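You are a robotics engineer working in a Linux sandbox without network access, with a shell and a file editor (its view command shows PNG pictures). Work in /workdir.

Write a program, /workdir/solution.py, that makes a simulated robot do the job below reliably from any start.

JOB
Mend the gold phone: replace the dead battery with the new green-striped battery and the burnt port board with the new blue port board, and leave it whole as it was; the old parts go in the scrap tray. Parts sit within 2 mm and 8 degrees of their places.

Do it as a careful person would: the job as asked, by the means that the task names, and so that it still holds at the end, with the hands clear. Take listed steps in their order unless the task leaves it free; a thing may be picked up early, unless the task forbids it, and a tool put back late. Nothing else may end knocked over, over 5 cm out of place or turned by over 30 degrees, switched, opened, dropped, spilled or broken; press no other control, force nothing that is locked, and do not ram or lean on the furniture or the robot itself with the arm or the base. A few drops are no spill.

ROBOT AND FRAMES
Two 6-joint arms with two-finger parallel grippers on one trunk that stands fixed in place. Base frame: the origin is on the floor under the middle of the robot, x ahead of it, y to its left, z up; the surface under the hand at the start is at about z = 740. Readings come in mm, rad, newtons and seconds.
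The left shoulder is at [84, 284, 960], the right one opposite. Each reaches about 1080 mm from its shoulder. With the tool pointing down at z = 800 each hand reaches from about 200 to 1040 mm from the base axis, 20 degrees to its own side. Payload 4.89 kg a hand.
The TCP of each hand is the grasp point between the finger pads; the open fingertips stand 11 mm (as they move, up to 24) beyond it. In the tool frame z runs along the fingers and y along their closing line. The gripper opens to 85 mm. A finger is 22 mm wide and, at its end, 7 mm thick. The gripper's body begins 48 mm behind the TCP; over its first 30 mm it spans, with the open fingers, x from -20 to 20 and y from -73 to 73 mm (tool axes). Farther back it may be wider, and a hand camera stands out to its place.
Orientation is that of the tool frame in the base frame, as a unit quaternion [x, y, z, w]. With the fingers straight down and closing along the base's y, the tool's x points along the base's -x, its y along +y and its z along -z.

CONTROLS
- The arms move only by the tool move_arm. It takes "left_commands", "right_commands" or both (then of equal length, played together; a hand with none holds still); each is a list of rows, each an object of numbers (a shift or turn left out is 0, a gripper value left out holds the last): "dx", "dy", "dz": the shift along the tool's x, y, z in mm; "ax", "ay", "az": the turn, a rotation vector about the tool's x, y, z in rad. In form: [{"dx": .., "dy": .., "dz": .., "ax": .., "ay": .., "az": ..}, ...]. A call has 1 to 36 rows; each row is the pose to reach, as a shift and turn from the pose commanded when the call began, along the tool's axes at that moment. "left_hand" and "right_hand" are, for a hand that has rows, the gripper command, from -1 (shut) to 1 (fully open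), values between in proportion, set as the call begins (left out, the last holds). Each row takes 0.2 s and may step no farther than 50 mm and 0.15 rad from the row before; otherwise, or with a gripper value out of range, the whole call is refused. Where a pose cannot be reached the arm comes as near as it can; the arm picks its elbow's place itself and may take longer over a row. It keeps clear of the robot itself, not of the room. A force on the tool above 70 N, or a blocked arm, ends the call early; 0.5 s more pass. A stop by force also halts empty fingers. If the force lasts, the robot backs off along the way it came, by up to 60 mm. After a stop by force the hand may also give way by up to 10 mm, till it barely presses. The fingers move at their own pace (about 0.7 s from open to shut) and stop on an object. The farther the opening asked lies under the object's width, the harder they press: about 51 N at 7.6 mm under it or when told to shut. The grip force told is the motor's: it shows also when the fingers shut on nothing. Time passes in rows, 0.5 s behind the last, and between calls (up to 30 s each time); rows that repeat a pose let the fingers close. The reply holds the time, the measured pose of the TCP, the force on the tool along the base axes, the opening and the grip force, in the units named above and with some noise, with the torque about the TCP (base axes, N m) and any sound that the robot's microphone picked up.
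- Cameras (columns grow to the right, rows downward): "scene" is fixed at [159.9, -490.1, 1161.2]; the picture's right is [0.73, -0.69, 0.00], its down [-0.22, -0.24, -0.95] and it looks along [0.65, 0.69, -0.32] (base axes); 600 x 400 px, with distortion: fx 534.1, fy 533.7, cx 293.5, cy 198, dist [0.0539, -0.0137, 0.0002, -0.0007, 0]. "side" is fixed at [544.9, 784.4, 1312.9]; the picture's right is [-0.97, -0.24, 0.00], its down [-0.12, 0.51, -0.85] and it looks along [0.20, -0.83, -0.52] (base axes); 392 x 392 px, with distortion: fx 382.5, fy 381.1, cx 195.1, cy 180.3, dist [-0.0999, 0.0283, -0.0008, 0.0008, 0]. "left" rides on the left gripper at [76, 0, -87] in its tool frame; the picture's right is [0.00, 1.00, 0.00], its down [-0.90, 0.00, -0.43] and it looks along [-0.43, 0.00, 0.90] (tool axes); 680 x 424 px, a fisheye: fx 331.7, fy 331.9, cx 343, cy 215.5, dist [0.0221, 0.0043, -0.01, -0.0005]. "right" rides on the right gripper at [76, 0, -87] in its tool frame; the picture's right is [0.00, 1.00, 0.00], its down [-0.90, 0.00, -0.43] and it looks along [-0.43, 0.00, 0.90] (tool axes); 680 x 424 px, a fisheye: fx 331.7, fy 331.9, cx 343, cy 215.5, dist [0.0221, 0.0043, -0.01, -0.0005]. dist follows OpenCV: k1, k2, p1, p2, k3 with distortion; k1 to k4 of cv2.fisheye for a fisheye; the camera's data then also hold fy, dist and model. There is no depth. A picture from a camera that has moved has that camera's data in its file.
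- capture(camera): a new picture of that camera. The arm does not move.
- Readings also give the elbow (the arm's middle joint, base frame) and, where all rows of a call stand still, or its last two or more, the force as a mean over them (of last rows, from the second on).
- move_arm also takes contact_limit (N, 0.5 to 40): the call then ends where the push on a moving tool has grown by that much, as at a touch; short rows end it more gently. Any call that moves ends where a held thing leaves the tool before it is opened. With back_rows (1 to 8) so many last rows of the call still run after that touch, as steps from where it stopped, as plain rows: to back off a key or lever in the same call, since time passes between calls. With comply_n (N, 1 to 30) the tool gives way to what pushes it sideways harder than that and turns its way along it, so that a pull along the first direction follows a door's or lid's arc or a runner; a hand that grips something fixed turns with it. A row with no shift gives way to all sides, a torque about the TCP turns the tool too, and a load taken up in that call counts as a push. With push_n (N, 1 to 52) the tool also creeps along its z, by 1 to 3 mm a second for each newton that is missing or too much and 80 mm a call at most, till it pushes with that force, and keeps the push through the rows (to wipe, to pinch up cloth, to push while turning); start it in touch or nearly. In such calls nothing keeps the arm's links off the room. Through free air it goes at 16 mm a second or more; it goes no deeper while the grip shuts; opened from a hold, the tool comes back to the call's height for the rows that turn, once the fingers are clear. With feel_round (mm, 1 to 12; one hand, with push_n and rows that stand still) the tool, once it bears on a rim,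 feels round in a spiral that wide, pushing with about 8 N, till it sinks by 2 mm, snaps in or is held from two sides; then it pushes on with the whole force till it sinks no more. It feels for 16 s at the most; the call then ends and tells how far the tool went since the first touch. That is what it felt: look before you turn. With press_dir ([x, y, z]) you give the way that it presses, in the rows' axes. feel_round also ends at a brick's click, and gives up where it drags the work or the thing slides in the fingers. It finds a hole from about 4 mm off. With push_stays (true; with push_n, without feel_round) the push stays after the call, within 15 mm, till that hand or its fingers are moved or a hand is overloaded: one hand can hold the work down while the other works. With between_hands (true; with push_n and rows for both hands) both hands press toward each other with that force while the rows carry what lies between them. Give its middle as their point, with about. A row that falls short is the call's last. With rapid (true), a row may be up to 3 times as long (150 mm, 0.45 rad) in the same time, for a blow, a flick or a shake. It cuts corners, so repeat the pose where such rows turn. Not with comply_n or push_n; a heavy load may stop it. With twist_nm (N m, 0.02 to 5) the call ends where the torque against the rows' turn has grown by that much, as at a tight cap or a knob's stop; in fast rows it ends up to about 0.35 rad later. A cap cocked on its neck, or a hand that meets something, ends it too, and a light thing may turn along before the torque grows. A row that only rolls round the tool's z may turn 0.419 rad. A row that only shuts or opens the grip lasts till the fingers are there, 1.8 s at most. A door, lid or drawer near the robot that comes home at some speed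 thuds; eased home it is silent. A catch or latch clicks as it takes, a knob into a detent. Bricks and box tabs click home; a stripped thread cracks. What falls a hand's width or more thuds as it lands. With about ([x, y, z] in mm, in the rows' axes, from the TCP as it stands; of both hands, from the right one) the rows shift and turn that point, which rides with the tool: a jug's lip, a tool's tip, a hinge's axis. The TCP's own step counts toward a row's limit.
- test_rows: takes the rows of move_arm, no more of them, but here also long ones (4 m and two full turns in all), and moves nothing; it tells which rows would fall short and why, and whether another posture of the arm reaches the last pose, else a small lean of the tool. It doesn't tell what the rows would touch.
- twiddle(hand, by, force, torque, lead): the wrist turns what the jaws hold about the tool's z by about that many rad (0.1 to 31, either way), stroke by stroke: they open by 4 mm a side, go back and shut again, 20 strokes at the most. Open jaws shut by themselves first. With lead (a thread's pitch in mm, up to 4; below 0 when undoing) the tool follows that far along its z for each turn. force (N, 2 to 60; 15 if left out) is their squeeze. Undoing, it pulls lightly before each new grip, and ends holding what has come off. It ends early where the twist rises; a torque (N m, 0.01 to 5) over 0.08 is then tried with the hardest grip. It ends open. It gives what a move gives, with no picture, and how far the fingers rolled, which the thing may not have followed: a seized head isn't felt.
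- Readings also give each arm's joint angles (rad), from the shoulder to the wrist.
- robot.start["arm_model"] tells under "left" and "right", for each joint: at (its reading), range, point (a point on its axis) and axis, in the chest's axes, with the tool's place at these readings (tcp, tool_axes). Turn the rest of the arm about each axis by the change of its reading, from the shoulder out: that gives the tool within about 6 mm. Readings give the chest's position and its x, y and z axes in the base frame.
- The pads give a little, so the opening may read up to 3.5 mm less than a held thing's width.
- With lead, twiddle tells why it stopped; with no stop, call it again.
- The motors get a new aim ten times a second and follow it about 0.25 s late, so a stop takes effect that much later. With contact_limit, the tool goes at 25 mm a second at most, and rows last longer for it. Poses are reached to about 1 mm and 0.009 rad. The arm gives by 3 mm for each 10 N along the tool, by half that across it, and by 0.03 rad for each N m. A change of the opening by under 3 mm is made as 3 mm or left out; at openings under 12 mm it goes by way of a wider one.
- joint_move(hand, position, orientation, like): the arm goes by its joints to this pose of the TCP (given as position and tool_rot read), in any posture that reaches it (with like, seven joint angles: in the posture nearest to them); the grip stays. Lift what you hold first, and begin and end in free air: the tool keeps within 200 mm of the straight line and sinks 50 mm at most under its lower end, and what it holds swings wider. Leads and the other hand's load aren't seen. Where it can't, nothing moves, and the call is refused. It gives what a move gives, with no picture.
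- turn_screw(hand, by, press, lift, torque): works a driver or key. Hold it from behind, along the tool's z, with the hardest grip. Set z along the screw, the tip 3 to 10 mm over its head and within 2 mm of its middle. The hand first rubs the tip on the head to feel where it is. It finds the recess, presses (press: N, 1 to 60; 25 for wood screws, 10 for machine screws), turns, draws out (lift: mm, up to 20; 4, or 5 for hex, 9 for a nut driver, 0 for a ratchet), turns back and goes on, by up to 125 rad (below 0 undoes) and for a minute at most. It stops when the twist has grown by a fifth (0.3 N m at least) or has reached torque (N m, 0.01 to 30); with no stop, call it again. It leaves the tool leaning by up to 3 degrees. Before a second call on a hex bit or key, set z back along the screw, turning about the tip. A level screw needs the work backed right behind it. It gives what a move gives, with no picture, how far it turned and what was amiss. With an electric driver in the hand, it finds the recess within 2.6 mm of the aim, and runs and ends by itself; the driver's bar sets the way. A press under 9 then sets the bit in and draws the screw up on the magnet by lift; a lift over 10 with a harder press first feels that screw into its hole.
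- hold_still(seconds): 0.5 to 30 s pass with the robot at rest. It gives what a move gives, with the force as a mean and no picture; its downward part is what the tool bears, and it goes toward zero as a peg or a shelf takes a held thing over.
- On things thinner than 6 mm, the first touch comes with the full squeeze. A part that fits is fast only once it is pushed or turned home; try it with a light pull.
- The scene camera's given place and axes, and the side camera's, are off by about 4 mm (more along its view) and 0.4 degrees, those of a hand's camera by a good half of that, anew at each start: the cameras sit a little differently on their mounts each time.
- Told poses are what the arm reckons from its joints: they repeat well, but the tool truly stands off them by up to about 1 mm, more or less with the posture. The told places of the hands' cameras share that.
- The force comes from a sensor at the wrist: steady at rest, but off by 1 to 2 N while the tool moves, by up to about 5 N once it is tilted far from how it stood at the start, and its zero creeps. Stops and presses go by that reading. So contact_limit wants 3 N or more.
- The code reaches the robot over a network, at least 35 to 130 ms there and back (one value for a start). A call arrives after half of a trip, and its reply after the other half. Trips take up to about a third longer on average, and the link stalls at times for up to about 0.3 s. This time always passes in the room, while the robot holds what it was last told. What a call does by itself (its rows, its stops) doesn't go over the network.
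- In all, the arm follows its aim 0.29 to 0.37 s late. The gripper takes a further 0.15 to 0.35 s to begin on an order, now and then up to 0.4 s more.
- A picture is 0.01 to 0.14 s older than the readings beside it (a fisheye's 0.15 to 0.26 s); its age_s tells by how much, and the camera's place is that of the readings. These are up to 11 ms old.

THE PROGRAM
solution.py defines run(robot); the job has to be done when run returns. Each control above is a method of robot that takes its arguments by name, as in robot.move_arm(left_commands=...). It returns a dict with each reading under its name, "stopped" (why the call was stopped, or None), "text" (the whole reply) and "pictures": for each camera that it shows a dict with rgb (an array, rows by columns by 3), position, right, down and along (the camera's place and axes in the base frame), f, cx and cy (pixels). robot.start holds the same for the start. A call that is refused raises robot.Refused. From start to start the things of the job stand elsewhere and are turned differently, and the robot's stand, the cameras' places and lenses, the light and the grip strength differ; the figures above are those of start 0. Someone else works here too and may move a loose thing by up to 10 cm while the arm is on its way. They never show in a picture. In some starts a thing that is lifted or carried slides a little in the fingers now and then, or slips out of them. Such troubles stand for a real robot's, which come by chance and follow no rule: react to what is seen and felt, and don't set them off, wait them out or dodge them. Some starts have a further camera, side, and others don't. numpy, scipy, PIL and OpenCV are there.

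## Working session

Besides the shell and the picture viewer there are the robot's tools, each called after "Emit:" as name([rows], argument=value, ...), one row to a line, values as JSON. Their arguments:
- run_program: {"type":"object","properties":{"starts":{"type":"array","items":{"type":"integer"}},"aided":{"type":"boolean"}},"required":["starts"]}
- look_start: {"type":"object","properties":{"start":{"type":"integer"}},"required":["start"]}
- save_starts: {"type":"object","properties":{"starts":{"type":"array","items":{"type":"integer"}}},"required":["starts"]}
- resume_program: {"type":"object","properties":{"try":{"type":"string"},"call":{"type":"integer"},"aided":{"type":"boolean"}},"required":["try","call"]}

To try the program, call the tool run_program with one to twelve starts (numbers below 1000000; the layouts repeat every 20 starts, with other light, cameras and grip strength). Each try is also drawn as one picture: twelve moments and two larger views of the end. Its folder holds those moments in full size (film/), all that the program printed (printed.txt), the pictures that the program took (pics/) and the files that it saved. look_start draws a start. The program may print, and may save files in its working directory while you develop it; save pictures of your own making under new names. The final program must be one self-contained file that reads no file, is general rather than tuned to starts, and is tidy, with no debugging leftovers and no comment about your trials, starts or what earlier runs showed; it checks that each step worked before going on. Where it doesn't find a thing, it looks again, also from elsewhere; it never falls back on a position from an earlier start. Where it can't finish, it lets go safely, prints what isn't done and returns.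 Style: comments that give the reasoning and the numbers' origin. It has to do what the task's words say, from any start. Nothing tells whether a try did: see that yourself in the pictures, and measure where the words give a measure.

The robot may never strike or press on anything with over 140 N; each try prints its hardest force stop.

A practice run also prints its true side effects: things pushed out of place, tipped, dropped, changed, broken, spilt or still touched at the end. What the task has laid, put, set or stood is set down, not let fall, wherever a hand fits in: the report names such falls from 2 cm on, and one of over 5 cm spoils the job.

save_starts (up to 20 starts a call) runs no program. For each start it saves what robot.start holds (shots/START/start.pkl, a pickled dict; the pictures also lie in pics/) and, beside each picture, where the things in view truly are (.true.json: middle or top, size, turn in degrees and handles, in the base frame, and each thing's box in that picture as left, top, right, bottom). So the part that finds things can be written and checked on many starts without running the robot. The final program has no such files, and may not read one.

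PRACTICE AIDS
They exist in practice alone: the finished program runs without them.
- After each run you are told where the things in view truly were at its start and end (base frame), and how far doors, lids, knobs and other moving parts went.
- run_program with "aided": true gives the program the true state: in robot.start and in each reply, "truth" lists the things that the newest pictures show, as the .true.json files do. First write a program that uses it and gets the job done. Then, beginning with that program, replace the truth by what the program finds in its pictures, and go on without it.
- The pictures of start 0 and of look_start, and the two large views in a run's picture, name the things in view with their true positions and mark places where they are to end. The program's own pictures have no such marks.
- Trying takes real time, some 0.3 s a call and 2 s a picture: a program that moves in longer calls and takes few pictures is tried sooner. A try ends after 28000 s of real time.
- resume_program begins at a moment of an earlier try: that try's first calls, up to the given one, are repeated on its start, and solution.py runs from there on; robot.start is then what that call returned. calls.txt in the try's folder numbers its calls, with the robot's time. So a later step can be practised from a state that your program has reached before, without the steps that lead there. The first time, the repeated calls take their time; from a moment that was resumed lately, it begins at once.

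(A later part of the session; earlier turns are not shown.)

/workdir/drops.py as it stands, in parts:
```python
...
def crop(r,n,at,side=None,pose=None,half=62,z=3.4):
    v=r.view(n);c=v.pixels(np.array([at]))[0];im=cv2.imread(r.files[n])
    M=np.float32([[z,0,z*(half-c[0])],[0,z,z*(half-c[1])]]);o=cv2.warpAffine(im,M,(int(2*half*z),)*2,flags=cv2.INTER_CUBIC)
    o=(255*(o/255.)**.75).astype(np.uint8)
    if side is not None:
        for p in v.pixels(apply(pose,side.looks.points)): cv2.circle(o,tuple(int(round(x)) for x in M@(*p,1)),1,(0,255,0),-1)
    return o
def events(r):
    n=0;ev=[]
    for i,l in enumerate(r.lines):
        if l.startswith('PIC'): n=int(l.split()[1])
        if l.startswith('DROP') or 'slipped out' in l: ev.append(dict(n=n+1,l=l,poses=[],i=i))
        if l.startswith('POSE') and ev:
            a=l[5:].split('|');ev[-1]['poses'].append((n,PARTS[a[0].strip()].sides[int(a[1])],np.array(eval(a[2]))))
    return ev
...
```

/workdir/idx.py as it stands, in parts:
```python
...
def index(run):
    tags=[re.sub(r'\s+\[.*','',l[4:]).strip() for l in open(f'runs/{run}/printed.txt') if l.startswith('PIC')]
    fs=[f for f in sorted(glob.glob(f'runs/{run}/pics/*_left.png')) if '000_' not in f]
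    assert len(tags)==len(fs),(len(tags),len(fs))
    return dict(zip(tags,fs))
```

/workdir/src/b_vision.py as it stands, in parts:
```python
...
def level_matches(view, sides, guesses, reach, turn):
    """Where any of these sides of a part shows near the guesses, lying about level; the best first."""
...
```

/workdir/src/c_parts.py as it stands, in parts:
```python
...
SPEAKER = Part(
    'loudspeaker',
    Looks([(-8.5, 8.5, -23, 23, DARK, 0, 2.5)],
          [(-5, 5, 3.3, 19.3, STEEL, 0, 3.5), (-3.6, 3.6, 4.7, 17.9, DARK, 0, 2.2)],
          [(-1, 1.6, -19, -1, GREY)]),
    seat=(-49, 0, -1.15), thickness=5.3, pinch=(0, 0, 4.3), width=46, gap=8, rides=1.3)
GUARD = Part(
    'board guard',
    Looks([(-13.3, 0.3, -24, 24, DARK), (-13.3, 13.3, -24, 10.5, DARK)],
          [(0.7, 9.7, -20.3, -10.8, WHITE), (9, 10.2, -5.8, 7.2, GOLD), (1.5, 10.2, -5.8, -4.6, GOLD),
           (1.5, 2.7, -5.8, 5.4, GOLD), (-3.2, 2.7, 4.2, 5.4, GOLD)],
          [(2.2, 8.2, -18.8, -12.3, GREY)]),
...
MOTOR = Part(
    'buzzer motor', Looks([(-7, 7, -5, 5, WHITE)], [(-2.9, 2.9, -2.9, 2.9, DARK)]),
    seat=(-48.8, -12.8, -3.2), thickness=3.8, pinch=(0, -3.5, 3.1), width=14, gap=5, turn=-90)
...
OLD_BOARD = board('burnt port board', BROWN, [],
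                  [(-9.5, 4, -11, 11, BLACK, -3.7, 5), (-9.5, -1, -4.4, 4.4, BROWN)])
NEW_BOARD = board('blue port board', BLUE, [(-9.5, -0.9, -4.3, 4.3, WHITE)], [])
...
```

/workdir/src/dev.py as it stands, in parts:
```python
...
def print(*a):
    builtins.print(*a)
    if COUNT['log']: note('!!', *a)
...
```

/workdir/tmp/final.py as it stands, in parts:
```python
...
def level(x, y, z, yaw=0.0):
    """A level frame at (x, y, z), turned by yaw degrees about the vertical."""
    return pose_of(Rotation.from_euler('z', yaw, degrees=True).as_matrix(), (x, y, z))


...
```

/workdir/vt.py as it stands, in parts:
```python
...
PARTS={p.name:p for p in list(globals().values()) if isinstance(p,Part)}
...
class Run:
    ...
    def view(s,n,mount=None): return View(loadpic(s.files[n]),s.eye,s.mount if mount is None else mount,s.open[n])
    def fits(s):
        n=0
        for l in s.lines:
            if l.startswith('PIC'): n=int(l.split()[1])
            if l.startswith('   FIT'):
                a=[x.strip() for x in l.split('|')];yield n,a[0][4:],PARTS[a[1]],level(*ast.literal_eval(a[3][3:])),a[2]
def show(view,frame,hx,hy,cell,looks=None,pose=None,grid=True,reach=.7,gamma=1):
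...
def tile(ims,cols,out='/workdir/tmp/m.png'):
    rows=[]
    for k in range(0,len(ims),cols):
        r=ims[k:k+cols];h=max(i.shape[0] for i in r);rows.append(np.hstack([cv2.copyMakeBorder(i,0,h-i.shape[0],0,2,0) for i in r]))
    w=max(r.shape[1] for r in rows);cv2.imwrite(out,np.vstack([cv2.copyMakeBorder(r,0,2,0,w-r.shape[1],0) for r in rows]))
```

Emit:
run_program(starts=[9,10,13,16,17,11], aided=true)

```text
start 9: the program ran to its end; ended at 736 s after 405 calls; force stops 0; side effects: none; picture: runs/040_start9/film.png
truly, at the start (base frame, mm): green-striped battery middle [671.0, -25.0, 755.0], turned -97.0 degrees; blue port board middle [655.0, -117.0, 755.0], turned -97.0 degrees; phone mid frame middle [739.0, 147.0, 765.0], turned -90.0 degrees; gold back shell middle [739.0, 147.0, 767.0], turned -90.0 degrees; scrap top [798.0, -30.0, 744.0], turned -88.0 degrees; spares rest middle [661.0, -72.0, 746.0], turned -97.0 degrees; ribbed rest middle [759.0, 347.0, 745.0], turned -90.0 degrees; scrap tray middle [798.0, -30.0, 752.0], turned -88.0 degrees; new display middle [572.0, -382.0, 753.0], turned 180.0 degrees; display rest middle [622.0, -382.0, 746.0], turned -90.0 degrees; rubber press pad middle [677.0, -382.0, 757.0], turned -90.0 degrees; yellow sim card middle [681.0, 575.0, 753.0], turned -90.0 degrees
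truly, at the end (base frame, mm): green-striped battery middle [671.0, -25.0, 755.0], turned -97.0 degrees; blue port board middle [655.0, -117.0, 755.0], turned -97.0 degrees; steel buzzer motor middle [690.0, 134.0, 767.0], turned -116.0 degrees; phone mid frame middle [739.0, 147.0, 765.0], turned -90.0 degrees; orange ribbon bridge middle [518.0, 321.0, 742.0], turned -90.0 degrees; steel retainer middle [602.0, 335.0, 742.0], turned -90.0 degrees; black board guard middle [527.0, 147.0, 743.0], turned -90.0 degrees; loudspeaker unit middle [587.0, 120.0, 743.0], turned -90.0 degrees; gold back shell middle [541.0, 245.0, 744.0], turned -90.0 degrees; dead battery middle [797.0, -45.0, 746.0], turned -88.0 degrees; burnt port board middle [691.0, 147.0, 766.0], turned -90.0 degrees; scrap top [798.0, -30.0, 744.0], turned -88.0 degrees; scrap tray middle [798.0, -30.0, 752.0], turned -88.0 degrees; spares rest middle [661.0, -72.0, 746.0], turned -97.0 degrees; new display middle [572.0, -382.0, 753.0], turned 180.0 degrees; ribbed rest middle [759.0, 347.0, 745.0], turned -90.0 degrees
(test) the buzzer motor dropped; trying again
something keeps the fingers from the buzzer motor; trying again
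something keeps the fingers from the buzzer motor; trying again
something keeps the fingers from the buzzer motor; trying again
something keeps the fingers from the buzzer motor; trying again
something keeps the fingers from the buzzer motor; trying again
something keeps the fingers from the buzzer motor; trying again
something keeps the fingers from the buzzer motor; trying again
something keeps the fingers from the buzzer motor; trying again
something keeps the fingers from the buzzer motor; trying again
something keeps the fingers from the buzzer motor; trying again
something keeps the fingers from the buzzer motor; trying again
Giving up: the buzzer motor keeps giving trouble. Not done: take off the buzzer motor, scrap the burnt port board, fit the blue port board, fit the buzzer motor, fit the green-striped battery, fit the ribbon bridge, fit the steel retainer, fit the board guard, fit the loudspeaker, fit the gold back shell, check on the dead battery, check on the burnt port board.

start 10: the program ran to its end; ended at 1961 s after 1154 calls; force stops 0; side effects: none; picture: runs/040_start10/film.png
truly, at the start (base frame, mm): green-striped battery middle [694.0, 24.0, 755.0], turned -81.0 degrees; blue port board middle [704.0, -69.0, 755.0], turned -81.0 degrees; phone mid frame middle [739.0, 147.0, 765.0], turned -90.0 degrees; gold back shell middle [739.0, 147.0, 767.0], turned -90.0 degrees; scrap top [836.0, -48.0, 744.0], turned -90.0 degrees; yellow sim card middle [681.0, 575.0, 753.0], turned -90.0 degrees; coin motor middle [754.0, 567.0, 755.0], turned -90.0 degrees; ribbed rest middle [759.0, 347.0, 745.0], turned -90.0 degrees; ringer speaker middle [681.0, 647.0, 755.0], turned -90.0 degrees; spares rest middle [698.0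, -24.0, 746.0], turned -81.0 degrees; white torch module middle [754.0, 619.0, 755.0], turned -90.0 degrees; new display middle [572.0, -382.0, 753.0], turned 180.0 degrees; steel board shield middle [831.0, 575.0, 755.0], turned -90.0 degrees; module rest middle [759.0, 647.0, 746.0], turned -90.0 degrees; square camera middle [754.0, 672.0, 755.0], turned -90.0 degrees; display rest middle [622.0, -382.0, 746.0], turned -90.0 degrees
truly, at the end (base frame, mm): green-striped battery middle [737.0, 147.0, 765.0], turned -90.0 degrees; blue port board middle [690.0, 147.0, 766.0], turned -90.0 degrees; steel buzzer motor middle [690.0, 134.0, 766.0], turned -89.0 degrees; phone mid frame middle [739.0, 147.0, 765.0], turned -90.0 degrees; orange ribbon bridge middle [733.0, 159.0, 767.0], turned -90.0 degrees; steel retainer middle [770.0, 148.0, 767.0], turned -90.0 degrees; black board guard middle [784.0, 147.0, 767.0], turned -90.0 degrees; loudspeaker unit middle [517.0, 429.0, 743.0], turned 0.0 degrees; gold back shell middle [542.0, 246.0, 744.0], turned -90.0 degrees; dead battery middle [833.0, -58.0, 746.0], turned 0.0 degrees; burnt port board middle [832.0, -21.0, 747.0], turned 90.0 degrees; scrap top [836.0, -48.0, 744.0], turned -90.0 degrees; yellow sim card middle [681.0, 575.0, 753.0], turned -90.0 degrees; new display middle [572.0, -382.0, 753.0], turned 180.0 degrees; red frame middle [637.0, -617.0, 756.0], turned 180.0 degrees; display rest middle [622.0, -382.0, 746.0], turned -90.0 degrees
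(test) the loudspeaker dropped; trying again
(test) the board guard dropped; trying again
(test) the ribbon bridge dropped; trying again
(test) the dead battery dropped; trying again
something keeps the fingers from the dead battery; trying again
(test) the burnt port board dropped; trying again
the fingers missed the burnt port board; trying again
(test) the blue port board dropped; trying again
(test) the green-striped battery dropped; trying again
the loudspeaker was not lying flat and face up; trying again
the loudspeaker is not where it was a moment ago; trying again
the loudspeaker is not where it was a moment ago; trying again
the loudspeaker is not where it was a moment ago; trying again
the loudspeaker is not where it was a moment ago; trying again
the loudspeaker is not where it was a moment ago; trying again
the loudspeaker is not where it was a moment ago; trying again
the loudspeaker is not where it was a moment ago; trying again
the loudspeaker is not where it was a moment ago; trying again
the loudspeaker is not where it was a moment ago; trying again
the loudspeaker is not where it was a moment ago; trying again
the loudspeaker is not where it was a moment ago; trying again
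Giving up: the loudspeaker keeps giving trouble. Not done: fit the loudspeaker, fit the gold back shell, check on the dead battery, check on the burnt port board.

start 13: the program ran to its end; ended at 1285 s after 712 calls; force stops 0; side effects: none; picture: runs/040_start13/film.png
truly, at the start (base frame, mm): green-striped battery middle [656.0, 29.0, 755.0], turned -83.0 degrees; blue port board middle [664.0, -64.0, 755.0], turned -83.0 degrees; phone mid frame middle [739.0, 147.0, 765.0], turned -90.0 degrees; gold back shell middle [739.0, 147.0, 767.0], turned -90.0 degrees; scrap top [799.0, -51.0, 744.0], turned -93.0 degrees; ribbed rest middle [759.0, 347.0, 745.0], turned -90.0 degrees; spares rest middle [658.0, -19.0, 746.0], turned -83.0 degrees; yellow sim card middle [681.0, 575.0, 753.0], turned -90.0 degrees; coin motor middle [754.0, 567.0, 755.0], turned -90.0 degrees; ringer speaker middle [681.0, 647.0, 755.0], turned -90.0 degrees; white torch module middle [754.0, 619.0, 755.0], turned -90.0 degrees; scrap tray middle [799.0, -51.0, 752.0], turned -93.0 degrees; steel board shield middle [831.0, 575.0, 755.0], turned -90.0 degrees; new display middle [572.0, -382.0, 753.0], turned 180.0 degrees; module rest middle [759.0, 647.0, 746.0], turned -90.0 degrees; display rest middle [622.0, -382.0, 746.0], turned -90.0 degrees
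truly, at the end (base frame, mm): green-striped battery middle [737.0, 147.0, 765.0], turned -90.0 degrees; blue port board middle [690.0, 147.0, 766.0], turned -90.0 degrees; phone mid frame middle [739.0, 147.0, 765.0], turned -90.0 degrees; gold back shell middle [739.0, 147.0, 767.0], turned -90.0 degrees; dead battery middle [797.0, -65.0, 746.0], turned -93.0 degrees; burnt port board middle [796.0, -6.0, 746.0], turned -3.0 degrees; scrap top [799.0, -51.0, 744.0], turned -93.0 degrees; scrap tray middle [799.0, -51.0, 752.0], turned -93.0 degrees; spares rest middle [658.0, -19.0, 746.0], turned -83.0 degrees; leaflet middle [1021.0, 134.0, 873.0], turned -93.0 degrees; new display middle [572.0, -382.0, 753.0], turned 180.0 degrees; red frame middle [637.0, -617.0, 756.0], turned 180.0 degrees; display rest middle [622.0, -382.0, 746.0], turned -90.0 degrees; rubber press pad middle [677.0, -382.0, 757.0], turned -90.0 degrees; ribbed rest middle [760.0, 347.0, 745.0], turned -90.0 degrees; drip tray middle [807.0, -427.0, 749.0], turned -90.0 degrees
(test) the loudspeaker dropped; trying again
(test) the ribbon bridge dropped; trying again
something keeps the fingers from the ribbon bridge; trying again
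something keeps the fingers from the ribbon bridge; trying again
something keeps the fingers from the ribbon bridge; trying again
something keeps the fingers from the ribbon bridge; trying again
(test) the buzzer motor dropped; trying again
The phone is mended.

start 16: the program ran to its end; ended at 1298 s after 665 calls; force stops 2, the hardest at 94 N; side effects: none; picture: runs/040_start16/film.png
truly, at the start (base frame, mm): green-striped battery middle [584.0, 0.0, 755.0], turned -72.0 degrees; blue port board middle [609.0, -89.0, 755.0], turned -72.0 degrees; phone mid frame middle [739.0, 147.0, 765.0], turned -90.0 degrees; gold back shell middle [739.0, 147.0, 767.0], turned -90.0 degrees; scrap top [811.0, -56.0, 744.0], turned -100.0 degrees; spares rest middle [595.0, -46.0, 746.0], turned -72.0 degrees; ribbed rest middle [759.0, 347.0, 745.0], turned -90.0 degrees; yellow sim card middle [681.0, 575.0, 753.0], turned -90.0 degrees; new display middle [572.0, -382.0, 753.0], turned 180.0 degrees; scrap tray middle [811.0, -56.0, 752.0], turned -100.0 degrees; display rest middle [622.0, -382.0, 746.0], turned -90.0 degrees; rubber press pad middle [677.0, -382.0, 757.0], turned -90.0 degrees; ringer speaker middle [681.0, 647.0, 755.0], turned -90.0 degrees; white torch module middle [754.0, 619.0, 755.0], turned -90.0 degrees; steel board shield middle [831.0, 575.0, 755.0], turned -90.0 degrees
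truly, at the end (base frame, mm): green-striped battery middle [584.0, 0.0, 755.0], turned -72.0 degrees; blue port board middle [609.0, -89.0, 755.0], turned -72.0 degrees; steel buzzer motor middle [599.0, 108.0, 742.0], turned -90.0 degrees; phone mid frame middle [739.0, 147.0, 765.0], turned -90.0 degrees; orange ribbon bridge middle [551.0, 447.0, 742.0], turned 90.0 degrees; steel retainer middle [587.0, 374.0, 742.0], turned -90.0 degrees; black board guard middle [524.0, 146.0, 743.0], turned -90.0 degrees; loudspeaker unit middle [584.0, 182.0, 743.0], turned -90.0 degrees; gold back shell middle [543.0, 282.0, 744.0], turned -90.0 degrees; dead battery middle [808.0, -70.0, 746.0], turned -100.0 degrees; burnt port board middle [699.0, 132.0, 767.0], turned -58.0 degrees; scrap top [811.0, -56.0, 744.0], turned -100.0 degrees; spares rest middle [595.0, -46.0, 746.0], turned -72.0 degrees; new display middle [572.0, -382.0, 753.0], turned 180.0 degrees; scrap tray middle [811.0, -56.0, 752.0], turned -100.0 degrees; ribbed rest middle [759.0, 347.0, 745.0], turned -90.0 degrees
(test) the gold back shell dropped; trying again
something keeps the fingers from the gold back shell; trying again
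(test) the loudspeaker dropped; trying again
something keeps the fingers from the loudspeaker; trying again
something keeps the fingers from the loudspeaker; trying again
something keeps the fingers from the loudspeaker; trying again
(test) the ribbon bridge dropped; trying again
(test) the burnt port board dropped; trying again
the fingers missed the burnt port board; trying again
the fingers missed the burnt port board; trying again
the fingers missed the burnt port board; trying again
the fingers missed the burnt port board; trying again
the fingers missed the burnt port board; trying again
the fingers missed the burnt port board; trying again
something keeps the fingers from the burnt port board; trying again
something keeps the fingers from the burnt port board; trying again
the fingers missed the burnt port board; trying again
something keeps the fingers from the burnt port board; trying again
something keeps the fingers from the burnt port board; trying again
Giving up: the burnt port board keeps giving trouble. Not done: scrap the burnt port board, fit the blue port board, fit the buzzer motor, fit the green-striped battery, fit the ribbon bridge, fit the steel retainer, fit the board guard, fit the loudspeaker, fit the gold back shell, check on the dead battery, check on the burnt port board.

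start 17: the program crashed; ended at 1034 s after 575 calls; force stops 1, the hardest at 70 N; side effects: none; picture: runs/040_start17/film.png
truly, at the start (base frame, mm): green-striped battery middle [617.0, 19.0, 755.0], turned -91.0 degrees; blue port board middle [612.0, -74.0, 755.0], turned -91.0 degrees; phone mid frame middle [739.0, 147.0, 765.0], turned -90.0 degrees; gold back shell middle [739.0, 147.0, 767.0], turned -90.0 degrees; scrap top [768.0, -75.0, 744.0], turned -83.0 degrees; spares rest middle [613.0, -29.0, 746.0], turned -91.0 degrees; new display middle [572.0, -382.0, 753.0], turned 180.0 degrees; ribbed rest middle [759.0, 347.0, 745.0], turned -90.0 degrees; display rest middle [622.0, -382.0, 746.0], turned -90.0 degrees; scrap tray middle [768.0, -75.0, 752.0], turned -83.0 degrees; rubber press pad middle [677.0, -382.0, 757.0], turned -90.0 degrees; yellow sim card middle [681.0, 575.0, 753.0], turned -90.0 degrees; coin motor middle [754.0, 567.0, 755.0], turned -90.0 degrees
truly, at the end (base frame, mm): green-striped battery middle [617.0, 19.0, 755.0], turned -91.0 degrees; blue port board middle [612.0, -74.0, 755.0], turned -91.0 degrees; steel buzzer motor middle [596.0, 219.0, 742.0], turned 90.0 degrees; phone mid frame middle [739.0, 147.0, 765.0], turned -90.0 degrees; orange ribbon bridge middle [509.0, 222.0, 742.0], turned -90.0 degrees; steel retainer middle [586.0, 387.0, 742.0], turned -90.0 degrees; black board guard middle [524.0, 146.0, 743.0], turned -90.0 degrees; loudspeaker unit middle [584.0, 147.0, 743.0], turned -90.0 degrees; gold back shell middle [541.0, 294.0, 744.0], turned -90.0 degrees; dead battery middle [771.0, -89.0, 746.0], turned -83.0 degrees; burnt port board middle [760.0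, -49.0, 749.0], turned -82.0 degrees; scrap top [768.0, -75.0, 744.0], turned -83.0 degrees; scrap tray middle [768.0, -75.0, 752.0], turned -83.0 degrees; spares rest middle [613.0, -29.0, 746.0], turned -91.0 degrees; leaflet middle [1031.0, 122.0, 873.0], turned -91.0 degrees; new display middle [572.0, -382.0, 753.0], turned 180.0 degrees
the gold back shell slipped out of the fingers; trying again
something keeps the fingers from the gold back shell; trying again
(test) the loudspeaker dropped; trying again
(test) the board guard dropped; trying again
(test) the ribbon bridge dropped; trying again
(test) the buzzer motor dropped; trying again
the fingers missed the buzzer motor; trying again
the fingers missed the buzzer motor; trying again
the fingers missed the buzzer motor; trying again
the buzzer motor slipped out of the fingers; trying again
the fingers missed the burnt port board; trying again
something keeps the fingers from the burnt port board; trying again
something keeps the fingers from the burnt port board; trying again
the fingers missed the burnt port board; trying again
Traceback (most recent call last):
  File "solution.py", line 1244, in run
    job.persist(step, part)
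    ~~~~~~~~~~~^^^^^^^^^^^^
  File "solution.py", line 1276, in _chaos_persist
    return _persist(self, step, part)
  File "solution.py", line 1184, in persist
    return step(part)
  File "solution.py", line 1215, in put_in
    seat = self.seats[part] = self.seats[REPLACES.get(part, part)]
                              ~~~~~~~~~~^^^^^^^^^^^^^^^^^^^^^^^^^^
KeyError: <<run_path>.Part object at 0x7fc87b1da150>

start 11: the program ran to its end; ended at 643 s after 360 calls; force stops 0; side effects: none; picture: runs/040_start11/film.png
truly, at the start (base frame, mm): green-striped battery middle [647.0, 87.0, 755.0], turned -84.0 degrees; blue port board middle [653.0, -6.0, 755.0], turned -84.0 degrees; phone mid frame middle [739.0, 247.0, 765.0], turned -90.0 degrees; gold back shell middle [739.0, 247.0, 767.0], turned -90.0 degrees; scrap top [789.0, 109.0, 744.0], turned -88.0 degrees; spares rest middle [648.0, 38.0, 746.0], turned -84.0 degrees; new display middle [572.0, -282.0, 753.0], turned -180.0 degrees; scrap tray middle [789.0, 109.0, 752.0], turned -88.0 degrees; display rest middle [622.0, -282.0, 746.0], turned -90.0 degrees; rubber press pad middle [677.0, -282.0, 757.0], turned -90.0 degrees; ribbed rest middle [759.0, 447.0, 745.0], turned -90.0 degrees; yellow sim card middle [681.0, 675.0, 753.0], turned -90.0 degrees
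truly, at the end (base frame, mm): green-striped battery middle [647.0, 87.0, 755.0], turned -84.0 degrees; blue port board middle [653.0, -6.0, 755.0], turned -84.0 degrees; steel buzzer motor middle [690.0, 234.0, 766.0], turned -90.0 degrees; phone mid frame middle [739.0, 247.0, 765.0], turned -90.0 degrees; orange ribbon bridge middle [733.0, 259.0, 767.0], turned -90.0 degrees; steel retainer middle [748.0, 314.0, 742.0], turned -31.0 degrees; black board guard middle [503.0, 247.0, 743.0], turned -90.0 degrees; loudspeaker unit middle [563.0, 247.0, 743.0], turned -90.0 degrees; gold back shell middle [541.0, 345.0, 744.0], turned -90.0 degrees; dead battery middle [737.0, 247.0, 765.0], turned -90.0 degrees; burnt port board middle [690.0, 247.0, 766.0], turned -90.0 degrees; scrap top [789.0, 109.0, 744.0], turned -88.0 degrees; ribbed rest middle [759.0, 448.0, 745.0], turned -90.0 degrees; scrap tray middle [789.0, 109.0, 752.0], turned -88.0 degrees; leaflet middle [1027.0, 206.0, 873.0], turned -93.0 degrees; red frame middle [637.0, -517.0, 756.0], turned -180.0 degrees
(test) the loudspeaker dropped; trying again
(test) the steel retainer dropped; trying again
something keeps the fingers from the steel retainer; trying again
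something keeps the fingers from the steel retainer; trying again
something keeps the fingers from the steel retainer; trying again
something keeps the fingers from the steel retainer; trying again
something keeps the fingers from the steel retainer; trying again
something keeps the fingers from the steel retainer; trying again
something keeps the fingers from the steel retainer; trying again
something keeps the fingers from the steel retainer; trying again
something keeps the fingers from the steel retainer; trying again
something keeps the fingers from the steel retainer; trying again
something keeps the fingers from the steel retainer; trying again
Giving up: the steel retainer keeps giving trouble. Not done: take off the steel retainer, take off the ribbon bridge, scrap the dead battery, take off the buzzer motor, scrap the burnt port board, fit the blue port board, fit the buzzer motor, fit the green-striped battery, fit the ribbon bridge, fit the steel retainer, fit the board guard, fit the loudspeaker, fit the gold back shell, check on the dead battery, check on the burnt port board.
```

```bash
cd /workdir && for s in 9 16 11; do d=runs/040_start$s; echo == $d; n=$(grep -n '^DROP' $d/log.txt | tail -1 | cut -d: -f1); tail -n +$n $d/log.txt | python -c "
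import sys,re
row=''
for l in sys.stdin:
    l=l.strip()
    if l.startswith('hold'): print(row);row=l
    elif l.startswith('felt'): row+=' '+l[l.index('['):l.index(']')+1]
    elif l.startswith('lower'): row+=' low'+l[5:l.index(']')+1]
    elif l.startswith(('width','mv')): row+=' '+l[:60]
    elif l.startswith('SIDE'): row+=' '+l[:6]
    elif l.startswith('TRUTH'): print(row);print(l[-150:])
" | cut -c1-200; done; d=runs/040_start10; sed -n '/===== put_in loud/,$p' $d/log.txt | grep -E '^(hold|felt|   FIT|   SIDE|!!)' | head -14 | cut -c1-130
cat > tmp/w.py <<'E'
from vt import *
from drops import crop,events
ims=[]
for s in (9,16,11):
    r=Run(f'040_start{s}');e=events(r)[-1]
    for n,side,p in (e['poses'][0],e['poses'][-1]): ims.append(crop(r,n-2,p[:3,3],side,p,half=75,z=2))
r=Run('040_start10');n,t,p,pose,a=list(r.fits())[-1]
ims.append(cv2.resize(cv2.imread(r.files[n]),None,fx=.7,fy=.7))
tile(ims,4)
E
PYTHONPATH=.:$PYTHONPATH python tmp/w.py
```

```text
== runs/040_start9

hold (0, -3.5, 3.1) -90 tilt 0.0 [690.2  132.75 770.6 ] low [-0.04  0.07  0.84]
hold (0, -3.5, 3.1) -90 tilt 0.0 [690.19 132.9  770.43] low [ 0.15 -0.21  1.01]
hold (0, -3.5, 3.1) -90 tilt 0.0 [690.16 132.71 769.99] low [-0.12 -0.2   1.55]
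hold (0, -3.5, 3.1) -90 tilt 0.0 [690.33 132.69 769.88] low [ 0.23 -0.13  1.66]
hold (0, -3.5, 3.1) -90 tilt 0.0 [690.32 132.86 770.24] low [-0.55  0.13  1.4 ]
hold (0, -3.5, 3.1) -90 tilt 0.0 [690.27 133.05 770.1 ] low [ 0.31 -0.2   1.34]
hold (0, -3.5, 3.1) -90 tilt 0.0 [690.41 132.64 770.41] low [-0.46  0.32  1.03]
hold (0, -3.5, 3.1) -90 tilt 0.0 [690.38 132.94 770.23] low [-0.25 -0.14  1.21]
hold (0, -3.5, 3.1) -90 tilt 0.0 [690.34 132.8  770.35] low [-0.32 -0.07  1.09]
hold (0, -3.5, 3.1) -90 tilt 0.0 [690.45 132.78 770.48] low [-0.23 -0.43  1.06]
hold (0, -3.5, 3.1) -90 tilt 0.0 [690.52 132.86 770.18] low [-0.54 -0.38  1.36]
r [{'name': 'steel buzzer motor', 'centre': [690.0, 134.0, 767.0], 'size': [10.0, 14.0, 4.0], 'yaw': -116.0, 'tilt': 5, 'foot_top_z': [764.0, 770.0]}]
== runs/040_start16
 SIDE 1 SIDE 1 SIDE 1
hold (np.float64(6.5), np.float64(0.0), 2.4000000000000004) 0 tilt 9.5 [691.81 138.01 768.26] low [-0.08  0.12 -0.69] width 0.0 SIDE 1 SIDE 1 SIDE 1
hold (np.float64(6.5), np.float64(0.0), 2.4000000000000004) 0 tilt 0.0 [692.55 139.   767.74] low [-0.15 -0.56 -0.3 ] mv 843.8 [699.2 139.6 786.1] -> [700.9, 140.6, 794.0] F [-2. width 0.0 SIDE 1 SIDE
hold (np.float64(6.5), np.float64(0.0), 2.4000000000000004) 0 tilt 0.0 [691.92 139.96 768.25] low [ 0.15 -0.13 -0.61] width 0.0 SIDE 1 SIDE 1 SIDE 1
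hold (np.float64(6.5), np.float64(0.0), 2.4000000000000004) 0 tilt 0.0 [694.72 141.44 767.64] low [ 0.53 -0.2  -0.5 ] mv 951.3 [700.4 142.8 786. ] -> [702.7, 146.1, 794.3] F [-1. width 0.0 SIDE 1 SIDE
hold (np.float64(6.5), np.float64(0.0), 2.4000000000000004) 0 tilt 0.0 [695.41 139.33 767.75] low [-0.49  0.6  -0.32] width 8.8 SIDE 1 SIDE 1 SIDE 1
hold (np.float64(6.5), np.float64(0.0), 2.4000000000000004) 0 tilt 0.0 [696.61 139.31 768.23] low [ 0.01  0.43 -0.19] mv 1054.4 [702.5 141.6 786.6] -> [704.4, 142.7, 794.5] F [-2 width 8.4 SIDE 1 SIDE
hold (np.float64(6.5), np.float64(0.0), 2.4000000000000004) 0 tilt 5.9 [698.03 130.96 768.32] low [ 0.02 -0.12  1.35] SIDE 1 SIDE 1 SIDE 1
hold (np.float64(6.5), np.float64(0.0), 2.4000000000000004) 0 tilt 5.1 [697.95 130.99 768.58] low [0.35 0.45 0.17] SIDE 1 SIDE 1 SIDE 1
hold (np.float64(6.5), np.float64(0.0), 2.4000000000000004) 0 tilt 0.0 [697.97 131.07 768.35] low [-0.71 -0.52 -0.81] width 0.0 SIDE 1 SIDE 1 SIDE 1
hold (np.float64(6.5), np.float64(0.0), 2.4000000000000004) 0 tilt 0.0 [698.58 130.18 768.21] low [0.38 0.04 0.33] SIDE 1 SIDE 1 SIDE 1
hold (np.float64(6.5), np.float64(0.0), 2.4000000000000004) 0 tilt 5.0 [698.75 129.98 768.26] low [-0.42  0.04  1.81]
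.0]}, {'name': 'burnt port board', 'centre': [699.0, 132.0, 767.0], 'size': [46.0, 19.0, 5.0], 'yaw': -58.0, 'tilt': 4, 'foot_top_z': [763.0, 772.0]}]
== runs/040_start11
 SIDE 1 SIDE 1
hold (np.float64(1.0), np.float64(0.0), 4.1000000000000005) 0 tilt 0.0 [748.2  313.01 745.4 ] low [-0.43  0.05  7.31] SIDE 1 SIDE 1
hold (-7.5, 0, 4.1000000000000005) 0.0 tilt 0.0 [748.03 313.06 745.4 ] low [ 0.61 -0.06  5.91] SIDE 1 SIDE 1
hold (0, 0, 4.1000000000000005) -90 tilt 0.0 [748.26 313.01 745.4 ] low [ 0.09 -0.1   7.28] SIDE 1 SIDE 1
hold (0, 22, 4.1000000000000005) -90 tilt 0.0 [748.13 312.78 745.4 ] low [-0.05  0.67  9.18] SIDE 1 SIDE 1
hold (0, -22, 4.1000000000000005) -90 tilt 0.0 [748.13 312.87 745.4 ] low [ 0.08 -0.13  7.28] SIDE 1 SIDE 1
hold (7.5, 0, 4.1000000000000005) 0 tilt 0.0 [748.17 313.04 745.4 ] low [-0.11 -0.17  7.71] SIDE 1 SIDE 1
hold (np.float64(1.0), np.float64(0.0), 4.1000000000000005) 0 tilt 0.0 [748.02 312.96 745.4 ] low [0.2  0.19 7.41] SIDE 1 SIDE 1
hold (-7.5, 0, 4.1000000000000005) 0.0 tilt 0.0 [748.09 313.03 745.4 ] low [ 0.33 -0.17  6.11] SIDE 1 SIDE 1
hold (0, 0, 4.1000000000000005) -90 tilt 0.0 [748.08 312.87 745.4 ] low [ 0.09 -0.23  7.08] SIDE 1 SIDE 1
hold (0, 22, 4.1000000000000005) -90 tilt 0.0 [748.32 312.93 745.4 ] low [ 0.15 -0.01  5.38] SIDE 1 SIDE 1
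hold (0, -22, 4.1000000000000005) -90 tilt 0.0 [748.21 312.88 745.4 ] low [-0.03 -0.18  7.28]
ainer [{'name': 'steel retainer', 'centre': [748.0, 314.0, 742.0], 'size': [45.0, 8.0, 5.0], 'yaw': -31.0, 'tilt': 180, 'foot_top_z': [740.0, 745.0]}]
   SIDE 1 [552.5  89.4 740.9] 0
   SIDE 1 [552.4  89.9 743.8] 0
hold (np.float64(5.5), np.float64(0.0), 5.0) 0 tilt 0.0
felt loudspeaker [552.36  89.93 745.6 ] over table seat -26.0 over bench 5.3
   FIT hover | loudspeaker | [-0.72  0.41  0.  ] -0.24 0.55 | at [552.36, 89.93, 745.6, 0.15]
   FIT gripped | loudspeaker | [-0.68 -0.    0.  ] 0.0 0.34 | at [551.63, 90.38, 745.6, 0.13]
!! the loudspeaker was not lying flat and face up; trying again
   SIDE 1 [600.6 335.6 740.9] 0
   SIDE 1 [600.6 335.8 740.8] 0
hold (np.float64(5.5), np.float64(0.0), 5.0) 0 tilt 0.0
felt loudspeaker [600.62 335.83 745.6 ] over table seat -26.0 over bench 5.3
   FIT hover | loudspeaker | [-1.09  0.87  0.  ] -0.29 0.53 | at [600.62, 335.83, 745.6, -0.18]
   FIT gripped | loudspeaker | [-0.54  0.    0.  ] 0.0 0.31 | at [599.53, 336.4, 745.6, -0.14]
   SIDE 1 [519.3 428.1 741.8] 90
```

View /workdir/tmp/m.png

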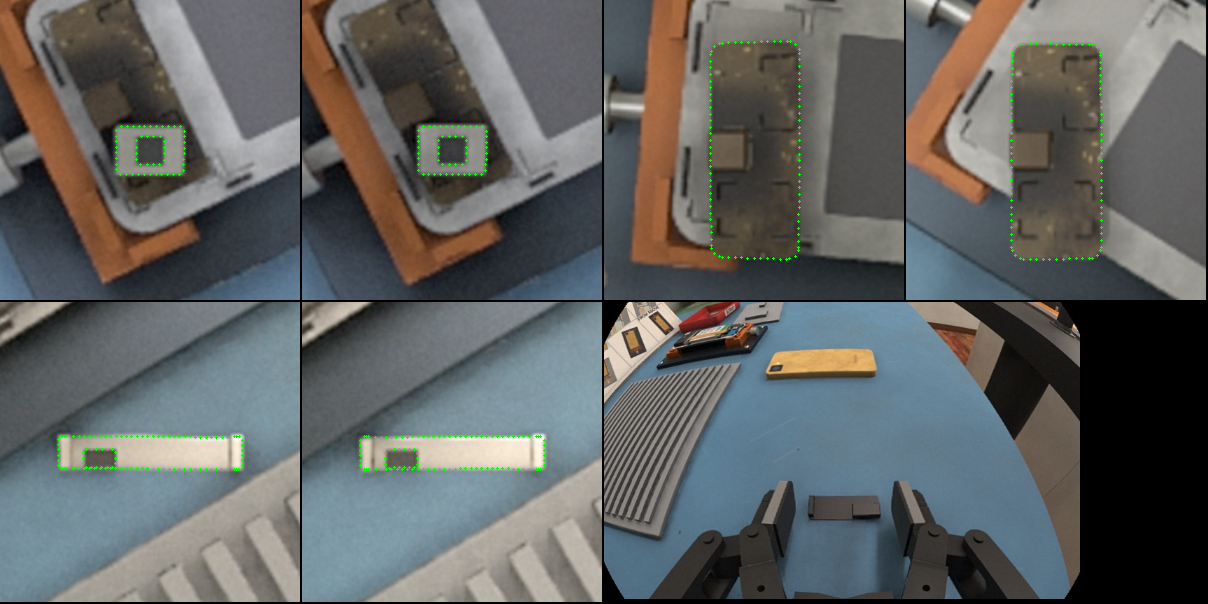

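```bash
cd /workdir && cat > tmp/w6.py <<'E'
from vt import *
import vt
vt.note=lambda *a:None
# every close look in all chaos/real runs where a board or any back side was the verdict: face vs. other score
seen=set();ims=[]
for d in sorted(glob.glob('runs/03[6-9]_start*')+glob.glob('runs/040_start*')):
    r=Run(os.path.basename(d));n=0;want=None;cnt=0
    for l in r.lines:
        if l.startswith('PIC'): n=int(l.split()[1])
        if l.startswith('find'): want=PARTS[l[5:]];first=n+1
        if l.startswith('   SIDE') and want in (OLD_BOARD,NEW_BOARD,MOTOR,GUARD,SPEAKER):
            a=re.findall(r'-?\d+\.?\d*',l);g=level(*map(float,a[1:5]));key=(d,want.name,int(g[0,3]//12),int(g[1,3]//12))
            if key in seen or n!=first: continue
            seen.add(key);v=r.view(n);ms=level_matches(v,want.sides,[g],10,20)+level_matches(v,[want],[g@level(0,0,0,180)],10,20)
            f=[m for m in ms if m.side is want];o=[m for m in ms if m.side is not want]
            t=lambda m:(round(float(m[0].score),2),round(float(m[0].share),2)) if m else None
            f.sort(key=lambda m:-m.score)
            print(len(ims),d[5:],want.name,'face',t(f),'other',t(o))
            im=show(v,g,16,28,.28,grid=False,gamma=.7);cv2.putText(im,str(len(ims)),(4,14),0,.5,(0,255,255),2);ims.append(im)
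tile(ims,7)
E
PYTHONPATH=.:$PYTHONPATH python tmp/w6.py
```

```text
0 036_start20 burnt port board face (1.95, 0.78) other (2.17, 0.9)
1 036_start20 burnt port board face (2.06, 0.91) other (2.43, 0.97)
2 036_start21 burnt port board face (2.06, 0.79) other (2.29, 0.85)
3 036_start21 burnt port board face (2.08, 0.82) other (2.35, 0.93)
4 036_start22 burnt port board face (2.06, 0.76) other (2.33, 0.87)
5 036_start22 burnt port board face (2.12, 0.81) other (2.41, 0.94)
6 036_start23 burnt port board face (2.01, 0.79) other (2.3, 0.91)
7 036_start23 burnt port board face (2.17, 0.86) other (2.39, 0.94)
8 036_start24 burnt port board face (2.01, 0.77) other (2.26, 0.83)
9 036_start24 burnt port board face (2.1, 0.85) other (2.41, 0.96)
10 036_start25 burnt port board face (1.96, 0.66) other (2.02, 0.78)
11 036_start25 burnt port board face (2.14, 0.78) other (2.37, 0.9)
12 036_start26 burnt port board face (2.15, 0.87) other (2.29, 0.97)
13 036_start26 burnt port board face (1.99, 0.86) other (2.38, 0.95)
14 036_start27 burnt port board face (1.98, 0.77) other (2.33, 0.88)
15 036_start27 burnt port board face (1.87, 0.7) other (2.24, 0.78)
16 036_start28 burnt port board face (2.05, 0.76) other (2.31, 0.85)
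17 036_start28 burnt port board face (2.21, 0.9) other (2.41, 0.96)
18 036_start3 burnt port board face (2.05, 0.72) other (2.15, 0.8)
19 036_start3 burnt port board face (2.11, 0.82) other (2.39, 0.96)
20 037_start12 buzzer motor face None other (2.23, 0.74)
21 037_start12 buzzer motor face (1.41, 0.44) other (2.32, 0.82)
22 037_start12 buzzer motor face (1.04, 0.23) other (2.44, 0.94)
23 038_start12 burnt port board face (2.01, 0.76) other (2.27, 0.85)
24 038_start12 burnt port board face (2.17, 0.87) other (2.4, 0.95)
25 039_start29 burnt port board face (2.05, 0.78) other (2.24, 0.84)
26 039_start29 burnt port board face (2.15, 0.81) other (2.4, 0.94)
27 039_start30 burnt port board face (1.97, 0.68) other (2.27, 0.85)
28 039_start30 burnt port board face (2.02, 0.78) other (2.32, 0.86)
29 039_start31 burnt port board face (2.12, 0.87) other (2.32, 0.94)
30 039_start32 burnt port board face (2.04, 0.8) other (2.38, 0.93)
31 039_start32 burnt port board face (2.13, 0.88) other (2.37, 0.96)
32 039_start33 burnt port board face (2.05, 0.79) other (2.21, 0.84)
33 039_start33 burnt port board face (1.87, 0.71) other (2.27, 0.82)
34 039_start34 burnt port board face (2.01, 0.75) other (2.06, 0.81)
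35 039_start34 burnt port board face (1.85, 0.82) other (2.32, 0.88)
36 039_start35 burnt port board face (2.02, 0.72) other (2.11, 0.78)
37 039_start35 burnt port board face (2.18, 0.83) other (2.39, 0.94)
38 039_start36 burnt port board face (2.0, 0.77) other (2.23, 0.85)
39 039_start36 burnt port board face (2.11, 0.87) other (2.4, 0.97)
40 039_start37 burnt port board face (2.02, 0.79) other (2.32, 0.88)
41 039_start37 burnt port board face (2.17, 0.87) other (2.39, 0.96)
42 039_start38 burnt port board face (2.04, 0.79) other (2.07, 0.87)
43 039_start38 burnt port board face (2.2, 0.87) other (2.39, 0.94)
44 039_start39 burnt port board face (1.98, 0.73) other (2.13, 0.82)
45 039_start39 burnt port board face (2.14, 0.82) other (2.4, 0.95)
46 039_start40 burnt port board face (2.03, 0.76) other (2.14, 0.89)
47 039_start40 burnt port board face (2.05, 0.86) other (2.4, 0.94)
48 039_start40 burnt port board face (2.04, 0.87) other (2.39, 0.93)
49 040_start10 burnt port board face (1.96, 0.71) other (2.26, 0.84)
50 040_start10 burnt port board face None other (2.36, 0.87)
51 040_start10 burnt port board face None other (2.4, 0.96)
52 040_start10 burnt port board face None other (2.33, 0.84)
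53 040_start10 loudspeaker face None other (2.37, 0.89)
54 040_start10 loudspeaker face None other (2.39, 0.91)
55 040_start10 loudspeaker face None other (2.45, 0.97)
56 040_start13 burnt port board face (2.06, 0.8) other (2.31, 0.89)
57 040_start13 burnt port board face (2.15, 0.83) other (2.37, 0.95)
58 040_start16 burnt port board face (2.09, 0.8) other (2.18, 0.91)
59 040_start16 burnt port board face (2.04, 0.76) other (2.29, 0.87)
60 040_start16 burnt port board face (2.11, 0.82) other (2.36, 0.91)
61 040_start16 burnt port board face (2.04, 0.8) other (2.38, 0.94)
62 040_start17 buzzer motor face (1.16, 0.28) other (2.49, 1.0)
63 040_start17 burnt port board face (2.08, 0.78) other (2.29, 0.87)
64 040_start17 burnt port board face (2.02, 0.74) other (2.25, 0.84)
```

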